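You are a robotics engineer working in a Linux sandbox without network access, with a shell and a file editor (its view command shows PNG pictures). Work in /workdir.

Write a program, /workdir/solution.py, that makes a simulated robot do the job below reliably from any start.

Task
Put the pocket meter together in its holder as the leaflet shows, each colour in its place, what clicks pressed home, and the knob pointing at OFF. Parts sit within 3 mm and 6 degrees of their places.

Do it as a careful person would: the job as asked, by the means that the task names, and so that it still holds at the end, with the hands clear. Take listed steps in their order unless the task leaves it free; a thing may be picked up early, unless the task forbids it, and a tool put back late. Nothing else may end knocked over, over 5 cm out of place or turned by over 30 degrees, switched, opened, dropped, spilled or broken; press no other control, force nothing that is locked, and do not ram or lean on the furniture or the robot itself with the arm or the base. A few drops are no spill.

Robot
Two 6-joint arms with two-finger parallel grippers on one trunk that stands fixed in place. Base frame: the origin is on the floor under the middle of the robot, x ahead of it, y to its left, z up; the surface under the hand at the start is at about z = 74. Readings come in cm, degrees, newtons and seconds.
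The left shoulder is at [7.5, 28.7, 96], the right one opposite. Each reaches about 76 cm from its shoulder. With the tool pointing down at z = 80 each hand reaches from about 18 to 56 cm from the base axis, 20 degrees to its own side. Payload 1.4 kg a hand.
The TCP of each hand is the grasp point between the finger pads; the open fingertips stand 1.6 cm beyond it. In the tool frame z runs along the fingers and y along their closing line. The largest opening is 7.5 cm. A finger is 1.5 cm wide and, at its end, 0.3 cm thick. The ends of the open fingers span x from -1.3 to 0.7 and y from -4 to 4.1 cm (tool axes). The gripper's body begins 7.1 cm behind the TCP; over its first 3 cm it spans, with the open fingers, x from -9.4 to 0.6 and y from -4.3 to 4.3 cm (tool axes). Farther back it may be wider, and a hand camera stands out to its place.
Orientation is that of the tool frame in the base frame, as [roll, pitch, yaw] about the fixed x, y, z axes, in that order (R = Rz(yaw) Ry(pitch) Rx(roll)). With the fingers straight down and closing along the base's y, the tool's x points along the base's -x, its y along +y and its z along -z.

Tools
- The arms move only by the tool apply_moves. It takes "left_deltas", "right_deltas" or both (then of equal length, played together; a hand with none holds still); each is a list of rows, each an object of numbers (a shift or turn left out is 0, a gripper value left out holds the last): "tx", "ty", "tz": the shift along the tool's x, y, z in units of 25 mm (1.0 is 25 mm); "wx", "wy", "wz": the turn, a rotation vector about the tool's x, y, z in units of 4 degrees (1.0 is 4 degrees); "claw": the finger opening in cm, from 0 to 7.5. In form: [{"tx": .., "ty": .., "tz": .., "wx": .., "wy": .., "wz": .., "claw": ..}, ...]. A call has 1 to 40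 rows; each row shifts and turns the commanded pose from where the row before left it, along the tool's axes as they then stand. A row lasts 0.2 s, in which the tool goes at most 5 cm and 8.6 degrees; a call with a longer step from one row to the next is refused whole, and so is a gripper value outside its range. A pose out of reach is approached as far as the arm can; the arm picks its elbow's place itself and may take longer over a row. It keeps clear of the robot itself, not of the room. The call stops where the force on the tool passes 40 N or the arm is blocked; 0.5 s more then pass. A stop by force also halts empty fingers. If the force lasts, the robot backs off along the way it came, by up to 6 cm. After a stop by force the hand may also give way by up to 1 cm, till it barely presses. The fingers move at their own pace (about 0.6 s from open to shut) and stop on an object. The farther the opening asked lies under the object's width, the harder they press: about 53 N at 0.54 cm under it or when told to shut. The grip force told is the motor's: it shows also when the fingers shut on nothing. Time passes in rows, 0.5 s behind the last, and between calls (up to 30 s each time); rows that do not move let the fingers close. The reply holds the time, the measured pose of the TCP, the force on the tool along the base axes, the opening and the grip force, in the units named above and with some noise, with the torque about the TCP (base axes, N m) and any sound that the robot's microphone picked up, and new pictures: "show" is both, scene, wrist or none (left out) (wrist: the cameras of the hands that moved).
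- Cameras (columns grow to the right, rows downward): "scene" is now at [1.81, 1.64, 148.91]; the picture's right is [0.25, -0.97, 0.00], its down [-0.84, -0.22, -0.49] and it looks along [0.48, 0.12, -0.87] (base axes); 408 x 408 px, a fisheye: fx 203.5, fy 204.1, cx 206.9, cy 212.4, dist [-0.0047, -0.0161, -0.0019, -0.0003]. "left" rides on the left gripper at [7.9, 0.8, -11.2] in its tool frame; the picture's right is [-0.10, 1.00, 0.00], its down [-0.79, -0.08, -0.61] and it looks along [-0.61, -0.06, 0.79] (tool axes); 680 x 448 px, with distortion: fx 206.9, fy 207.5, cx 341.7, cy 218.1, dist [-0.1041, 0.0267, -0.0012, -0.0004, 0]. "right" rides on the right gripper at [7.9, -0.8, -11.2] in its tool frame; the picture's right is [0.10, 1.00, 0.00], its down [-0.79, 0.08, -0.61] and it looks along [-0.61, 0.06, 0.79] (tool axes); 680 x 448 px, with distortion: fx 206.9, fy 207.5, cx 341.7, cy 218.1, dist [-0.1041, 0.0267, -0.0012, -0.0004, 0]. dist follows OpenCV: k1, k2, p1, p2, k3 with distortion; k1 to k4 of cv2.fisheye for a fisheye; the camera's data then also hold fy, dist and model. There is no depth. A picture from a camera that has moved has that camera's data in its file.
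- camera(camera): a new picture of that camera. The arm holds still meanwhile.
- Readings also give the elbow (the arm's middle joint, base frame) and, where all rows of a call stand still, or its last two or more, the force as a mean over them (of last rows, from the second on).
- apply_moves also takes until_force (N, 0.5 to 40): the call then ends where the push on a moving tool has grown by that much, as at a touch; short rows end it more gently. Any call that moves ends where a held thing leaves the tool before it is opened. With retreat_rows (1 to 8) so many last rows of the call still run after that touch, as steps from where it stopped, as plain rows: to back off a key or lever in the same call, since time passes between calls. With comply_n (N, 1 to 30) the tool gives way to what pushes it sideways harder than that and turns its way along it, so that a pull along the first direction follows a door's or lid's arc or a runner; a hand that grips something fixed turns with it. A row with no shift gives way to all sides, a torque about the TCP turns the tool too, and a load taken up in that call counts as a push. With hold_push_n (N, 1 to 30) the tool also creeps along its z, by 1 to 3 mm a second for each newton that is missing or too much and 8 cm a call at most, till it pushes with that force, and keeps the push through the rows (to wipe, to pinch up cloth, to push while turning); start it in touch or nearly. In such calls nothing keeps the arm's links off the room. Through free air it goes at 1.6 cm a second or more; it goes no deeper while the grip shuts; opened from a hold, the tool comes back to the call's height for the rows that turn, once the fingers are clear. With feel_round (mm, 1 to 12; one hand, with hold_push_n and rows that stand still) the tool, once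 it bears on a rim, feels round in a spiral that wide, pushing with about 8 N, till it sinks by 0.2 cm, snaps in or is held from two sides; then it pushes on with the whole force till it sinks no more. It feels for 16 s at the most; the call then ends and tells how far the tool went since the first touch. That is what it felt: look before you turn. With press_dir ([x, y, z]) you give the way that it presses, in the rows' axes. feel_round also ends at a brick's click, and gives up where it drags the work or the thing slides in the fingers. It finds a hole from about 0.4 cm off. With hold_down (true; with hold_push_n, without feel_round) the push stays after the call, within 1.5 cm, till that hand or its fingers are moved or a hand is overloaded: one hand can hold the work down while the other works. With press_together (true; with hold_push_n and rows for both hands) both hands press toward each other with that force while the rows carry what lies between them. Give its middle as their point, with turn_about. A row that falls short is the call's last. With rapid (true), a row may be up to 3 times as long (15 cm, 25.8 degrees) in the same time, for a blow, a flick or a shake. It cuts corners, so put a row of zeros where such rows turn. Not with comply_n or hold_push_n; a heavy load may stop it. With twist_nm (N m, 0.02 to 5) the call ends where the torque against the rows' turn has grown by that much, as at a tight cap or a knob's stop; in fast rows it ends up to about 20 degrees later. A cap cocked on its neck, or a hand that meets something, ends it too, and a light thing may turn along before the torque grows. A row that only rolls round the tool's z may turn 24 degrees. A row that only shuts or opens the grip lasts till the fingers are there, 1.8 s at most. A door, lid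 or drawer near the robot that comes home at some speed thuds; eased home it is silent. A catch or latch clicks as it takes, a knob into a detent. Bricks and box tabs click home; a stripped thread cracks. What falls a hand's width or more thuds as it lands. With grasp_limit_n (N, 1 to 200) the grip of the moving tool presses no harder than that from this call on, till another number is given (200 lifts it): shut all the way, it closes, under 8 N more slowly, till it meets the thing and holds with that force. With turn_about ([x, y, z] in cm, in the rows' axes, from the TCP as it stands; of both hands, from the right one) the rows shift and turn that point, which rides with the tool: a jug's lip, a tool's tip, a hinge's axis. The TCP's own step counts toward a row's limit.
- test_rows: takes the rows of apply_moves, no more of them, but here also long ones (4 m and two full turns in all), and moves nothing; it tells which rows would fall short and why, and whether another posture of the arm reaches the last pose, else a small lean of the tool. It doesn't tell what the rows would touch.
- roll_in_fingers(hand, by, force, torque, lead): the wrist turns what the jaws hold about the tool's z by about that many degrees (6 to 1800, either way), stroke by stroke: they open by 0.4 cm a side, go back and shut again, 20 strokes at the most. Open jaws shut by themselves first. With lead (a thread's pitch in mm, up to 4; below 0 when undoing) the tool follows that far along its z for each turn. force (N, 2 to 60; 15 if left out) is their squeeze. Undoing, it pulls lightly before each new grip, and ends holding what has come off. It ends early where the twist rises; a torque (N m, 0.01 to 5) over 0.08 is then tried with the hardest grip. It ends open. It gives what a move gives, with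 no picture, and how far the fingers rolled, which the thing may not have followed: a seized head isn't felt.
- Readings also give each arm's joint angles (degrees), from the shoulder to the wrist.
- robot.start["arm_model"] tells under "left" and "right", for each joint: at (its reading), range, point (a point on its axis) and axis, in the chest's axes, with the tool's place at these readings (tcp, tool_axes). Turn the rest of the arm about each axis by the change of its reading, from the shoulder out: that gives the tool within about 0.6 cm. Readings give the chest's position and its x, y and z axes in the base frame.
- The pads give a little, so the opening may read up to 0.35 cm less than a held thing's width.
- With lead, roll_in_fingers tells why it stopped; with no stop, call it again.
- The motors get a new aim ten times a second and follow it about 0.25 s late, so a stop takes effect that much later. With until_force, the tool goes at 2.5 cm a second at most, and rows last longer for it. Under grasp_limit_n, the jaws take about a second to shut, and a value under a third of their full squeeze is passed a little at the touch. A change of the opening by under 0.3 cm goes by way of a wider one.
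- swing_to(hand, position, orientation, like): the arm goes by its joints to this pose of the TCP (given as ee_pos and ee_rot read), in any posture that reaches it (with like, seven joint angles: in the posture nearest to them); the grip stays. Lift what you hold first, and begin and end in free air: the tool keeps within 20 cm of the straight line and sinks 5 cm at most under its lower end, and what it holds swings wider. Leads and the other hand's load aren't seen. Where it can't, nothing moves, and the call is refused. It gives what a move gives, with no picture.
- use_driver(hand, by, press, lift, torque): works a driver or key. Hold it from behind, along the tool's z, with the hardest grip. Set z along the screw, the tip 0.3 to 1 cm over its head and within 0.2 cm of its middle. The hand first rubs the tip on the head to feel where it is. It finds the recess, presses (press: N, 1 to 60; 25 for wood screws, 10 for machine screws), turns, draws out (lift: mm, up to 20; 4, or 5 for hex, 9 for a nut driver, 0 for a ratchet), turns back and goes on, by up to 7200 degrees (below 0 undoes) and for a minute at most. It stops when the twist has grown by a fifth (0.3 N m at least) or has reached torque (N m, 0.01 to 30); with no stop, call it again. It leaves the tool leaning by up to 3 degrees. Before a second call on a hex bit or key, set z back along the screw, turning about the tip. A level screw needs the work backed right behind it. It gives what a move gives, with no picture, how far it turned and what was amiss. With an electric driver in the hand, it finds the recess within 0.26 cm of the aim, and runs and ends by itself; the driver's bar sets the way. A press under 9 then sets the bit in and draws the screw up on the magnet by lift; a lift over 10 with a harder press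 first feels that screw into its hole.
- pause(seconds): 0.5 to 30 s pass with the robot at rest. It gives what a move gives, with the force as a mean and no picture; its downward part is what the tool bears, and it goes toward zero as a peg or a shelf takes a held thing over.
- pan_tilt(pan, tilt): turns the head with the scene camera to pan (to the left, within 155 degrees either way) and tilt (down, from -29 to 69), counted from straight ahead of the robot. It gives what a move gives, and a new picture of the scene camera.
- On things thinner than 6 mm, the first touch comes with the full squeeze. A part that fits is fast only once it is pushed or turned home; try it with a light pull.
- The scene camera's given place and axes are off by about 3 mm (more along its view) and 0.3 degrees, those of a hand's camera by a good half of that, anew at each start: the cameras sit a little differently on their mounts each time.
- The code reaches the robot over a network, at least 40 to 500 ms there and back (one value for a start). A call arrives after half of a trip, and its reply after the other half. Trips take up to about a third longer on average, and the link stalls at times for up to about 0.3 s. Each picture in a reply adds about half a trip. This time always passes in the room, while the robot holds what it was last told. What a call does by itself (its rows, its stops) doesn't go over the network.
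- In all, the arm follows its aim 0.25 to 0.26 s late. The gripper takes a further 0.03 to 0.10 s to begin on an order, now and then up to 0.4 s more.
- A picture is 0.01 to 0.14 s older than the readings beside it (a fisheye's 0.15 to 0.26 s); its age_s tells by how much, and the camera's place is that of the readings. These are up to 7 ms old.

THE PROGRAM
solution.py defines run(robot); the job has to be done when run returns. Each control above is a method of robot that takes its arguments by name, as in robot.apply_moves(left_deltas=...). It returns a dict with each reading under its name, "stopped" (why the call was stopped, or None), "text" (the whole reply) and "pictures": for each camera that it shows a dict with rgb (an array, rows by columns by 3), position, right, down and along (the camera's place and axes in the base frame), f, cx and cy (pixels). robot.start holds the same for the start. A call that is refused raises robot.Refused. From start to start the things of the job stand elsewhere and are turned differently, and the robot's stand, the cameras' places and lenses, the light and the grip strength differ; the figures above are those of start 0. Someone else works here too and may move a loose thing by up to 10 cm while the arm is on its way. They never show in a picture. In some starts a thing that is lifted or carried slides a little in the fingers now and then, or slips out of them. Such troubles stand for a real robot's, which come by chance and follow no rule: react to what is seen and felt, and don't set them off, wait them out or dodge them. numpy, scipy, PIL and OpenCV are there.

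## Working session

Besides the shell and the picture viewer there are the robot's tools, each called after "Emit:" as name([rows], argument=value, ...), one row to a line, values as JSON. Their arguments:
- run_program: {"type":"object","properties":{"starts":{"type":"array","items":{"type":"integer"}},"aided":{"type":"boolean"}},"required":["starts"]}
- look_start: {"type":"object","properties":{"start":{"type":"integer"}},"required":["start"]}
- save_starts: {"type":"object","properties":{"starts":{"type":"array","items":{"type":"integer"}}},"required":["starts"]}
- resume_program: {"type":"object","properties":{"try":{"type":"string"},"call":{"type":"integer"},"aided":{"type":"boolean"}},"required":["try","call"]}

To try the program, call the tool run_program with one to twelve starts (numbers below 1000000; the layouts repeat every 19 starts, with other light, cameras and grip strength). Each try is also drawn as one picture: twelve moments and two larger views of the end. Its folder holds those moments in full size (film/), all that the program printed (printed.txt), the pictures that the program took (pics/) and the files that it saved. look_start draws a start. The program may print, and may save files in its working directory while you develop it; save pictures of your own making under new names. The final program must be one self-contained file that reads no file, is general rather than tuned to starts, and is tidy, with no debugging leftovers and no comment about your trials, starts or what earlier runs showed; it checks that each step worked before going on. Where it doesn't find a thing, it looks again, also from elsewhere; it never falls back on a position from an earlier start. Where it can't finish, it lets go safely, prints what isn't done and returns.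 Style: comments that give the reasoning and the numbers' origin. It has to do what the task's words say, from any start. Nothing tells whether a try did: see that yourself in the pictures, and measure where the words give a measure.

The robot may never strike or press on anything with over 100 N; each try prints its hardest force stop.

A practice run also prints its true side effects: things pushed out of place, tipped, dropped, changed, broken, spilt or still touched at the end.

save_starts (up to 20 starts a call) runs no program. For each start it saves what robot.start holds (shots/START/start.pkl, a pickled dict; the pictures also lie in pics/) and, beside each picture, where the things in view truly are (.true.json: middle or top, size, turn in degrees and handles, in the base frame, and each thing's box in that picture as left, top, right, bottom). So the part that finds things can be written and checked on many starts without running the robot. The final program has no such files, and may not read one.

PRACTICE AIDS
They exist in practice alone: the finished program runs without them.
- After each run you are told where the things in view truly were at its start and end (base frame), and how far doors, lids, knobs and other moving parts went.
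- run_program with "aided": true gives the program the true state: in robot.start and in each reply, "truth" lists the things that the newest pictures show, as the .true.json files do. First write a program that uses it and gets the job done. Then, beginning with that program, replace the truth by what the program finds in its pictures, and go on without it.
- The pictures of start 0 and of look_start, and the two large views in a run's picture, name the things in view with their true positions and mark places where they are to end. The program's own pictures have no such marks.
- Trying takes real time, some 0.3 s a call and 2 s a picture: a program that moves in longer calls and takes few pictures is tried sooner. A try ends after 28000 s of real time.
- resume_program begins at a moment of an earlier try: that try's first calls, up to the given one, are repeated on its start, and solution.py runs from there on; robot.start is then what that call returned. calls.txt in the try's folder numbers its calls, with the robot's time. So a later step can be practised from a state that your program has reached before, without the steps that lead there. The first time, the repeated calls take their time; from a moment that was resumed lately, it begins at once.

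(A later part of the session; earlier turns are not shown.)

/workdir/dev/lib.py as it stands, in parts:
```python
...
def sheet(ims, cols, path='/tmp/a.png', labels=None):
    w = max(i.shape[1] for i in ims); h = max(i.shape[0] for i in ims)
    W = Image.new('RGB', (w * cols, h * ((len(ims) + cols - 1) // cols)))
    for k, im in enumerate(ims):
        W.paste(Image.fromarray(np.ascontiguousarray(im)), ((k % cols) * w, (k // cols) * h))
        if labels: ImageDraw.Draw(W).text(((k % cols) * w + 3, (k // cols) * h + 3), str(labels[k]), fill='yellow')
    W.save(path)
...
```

View /tmp/a.png

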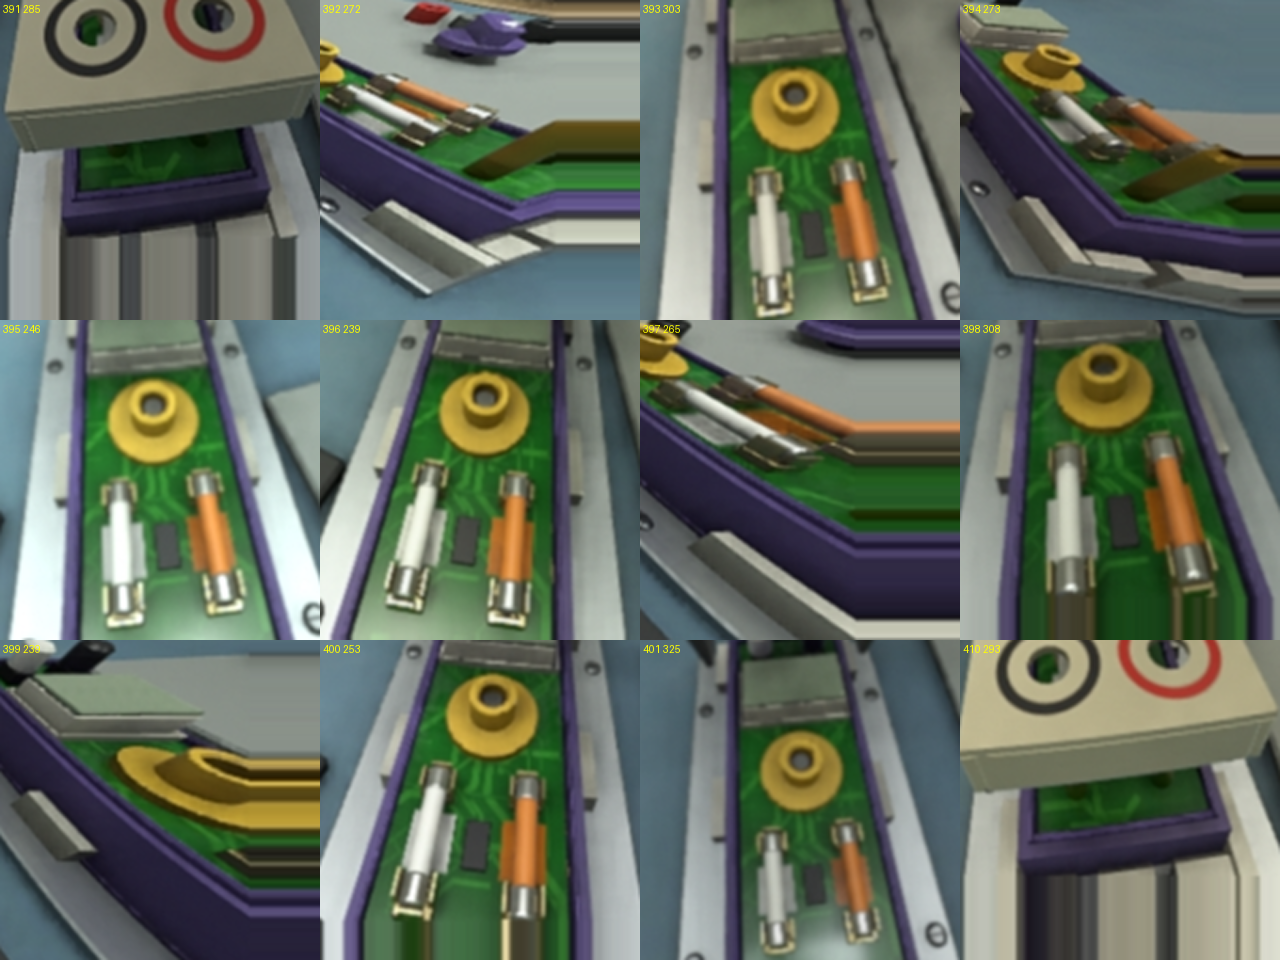

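```bash
cd /workdir && export OMP_NUM_THREADS=1 && rm -f /tmp/a.png; python - <<'EOF'
exec(open('/workdir/dev/lib.py').read())
ims=[];lab=[]
for s in (391,399,410):
    got=0
    for f in sorted(glob.glob(f'/workdir/runs/051_start{s}/pics/*_right.png'))[::-1]:
        im=np.array(Image.open(f).convert('RGB'))[::-1,::-1][248:448,240:440]; a=im.astype(float)
        if ((a[...,1]>1.5*a[...,0])&(a[...,1]>1.5*a[...,2])&(a[...,1]>25)).sum()>900:
            ims.append(cv2.resize(im,(320,320),interpolation=cv2.INTER_CUBIC)); lab.append(f'{s} '+f.split('/')[-1][:3]); break
sheet(ims,3,labels=lab); print('ok')
EOF
```

```text
ok
```

View /tmp/a.png

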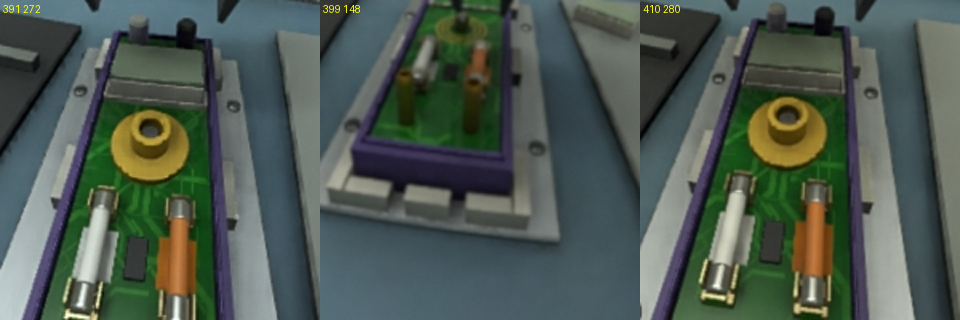

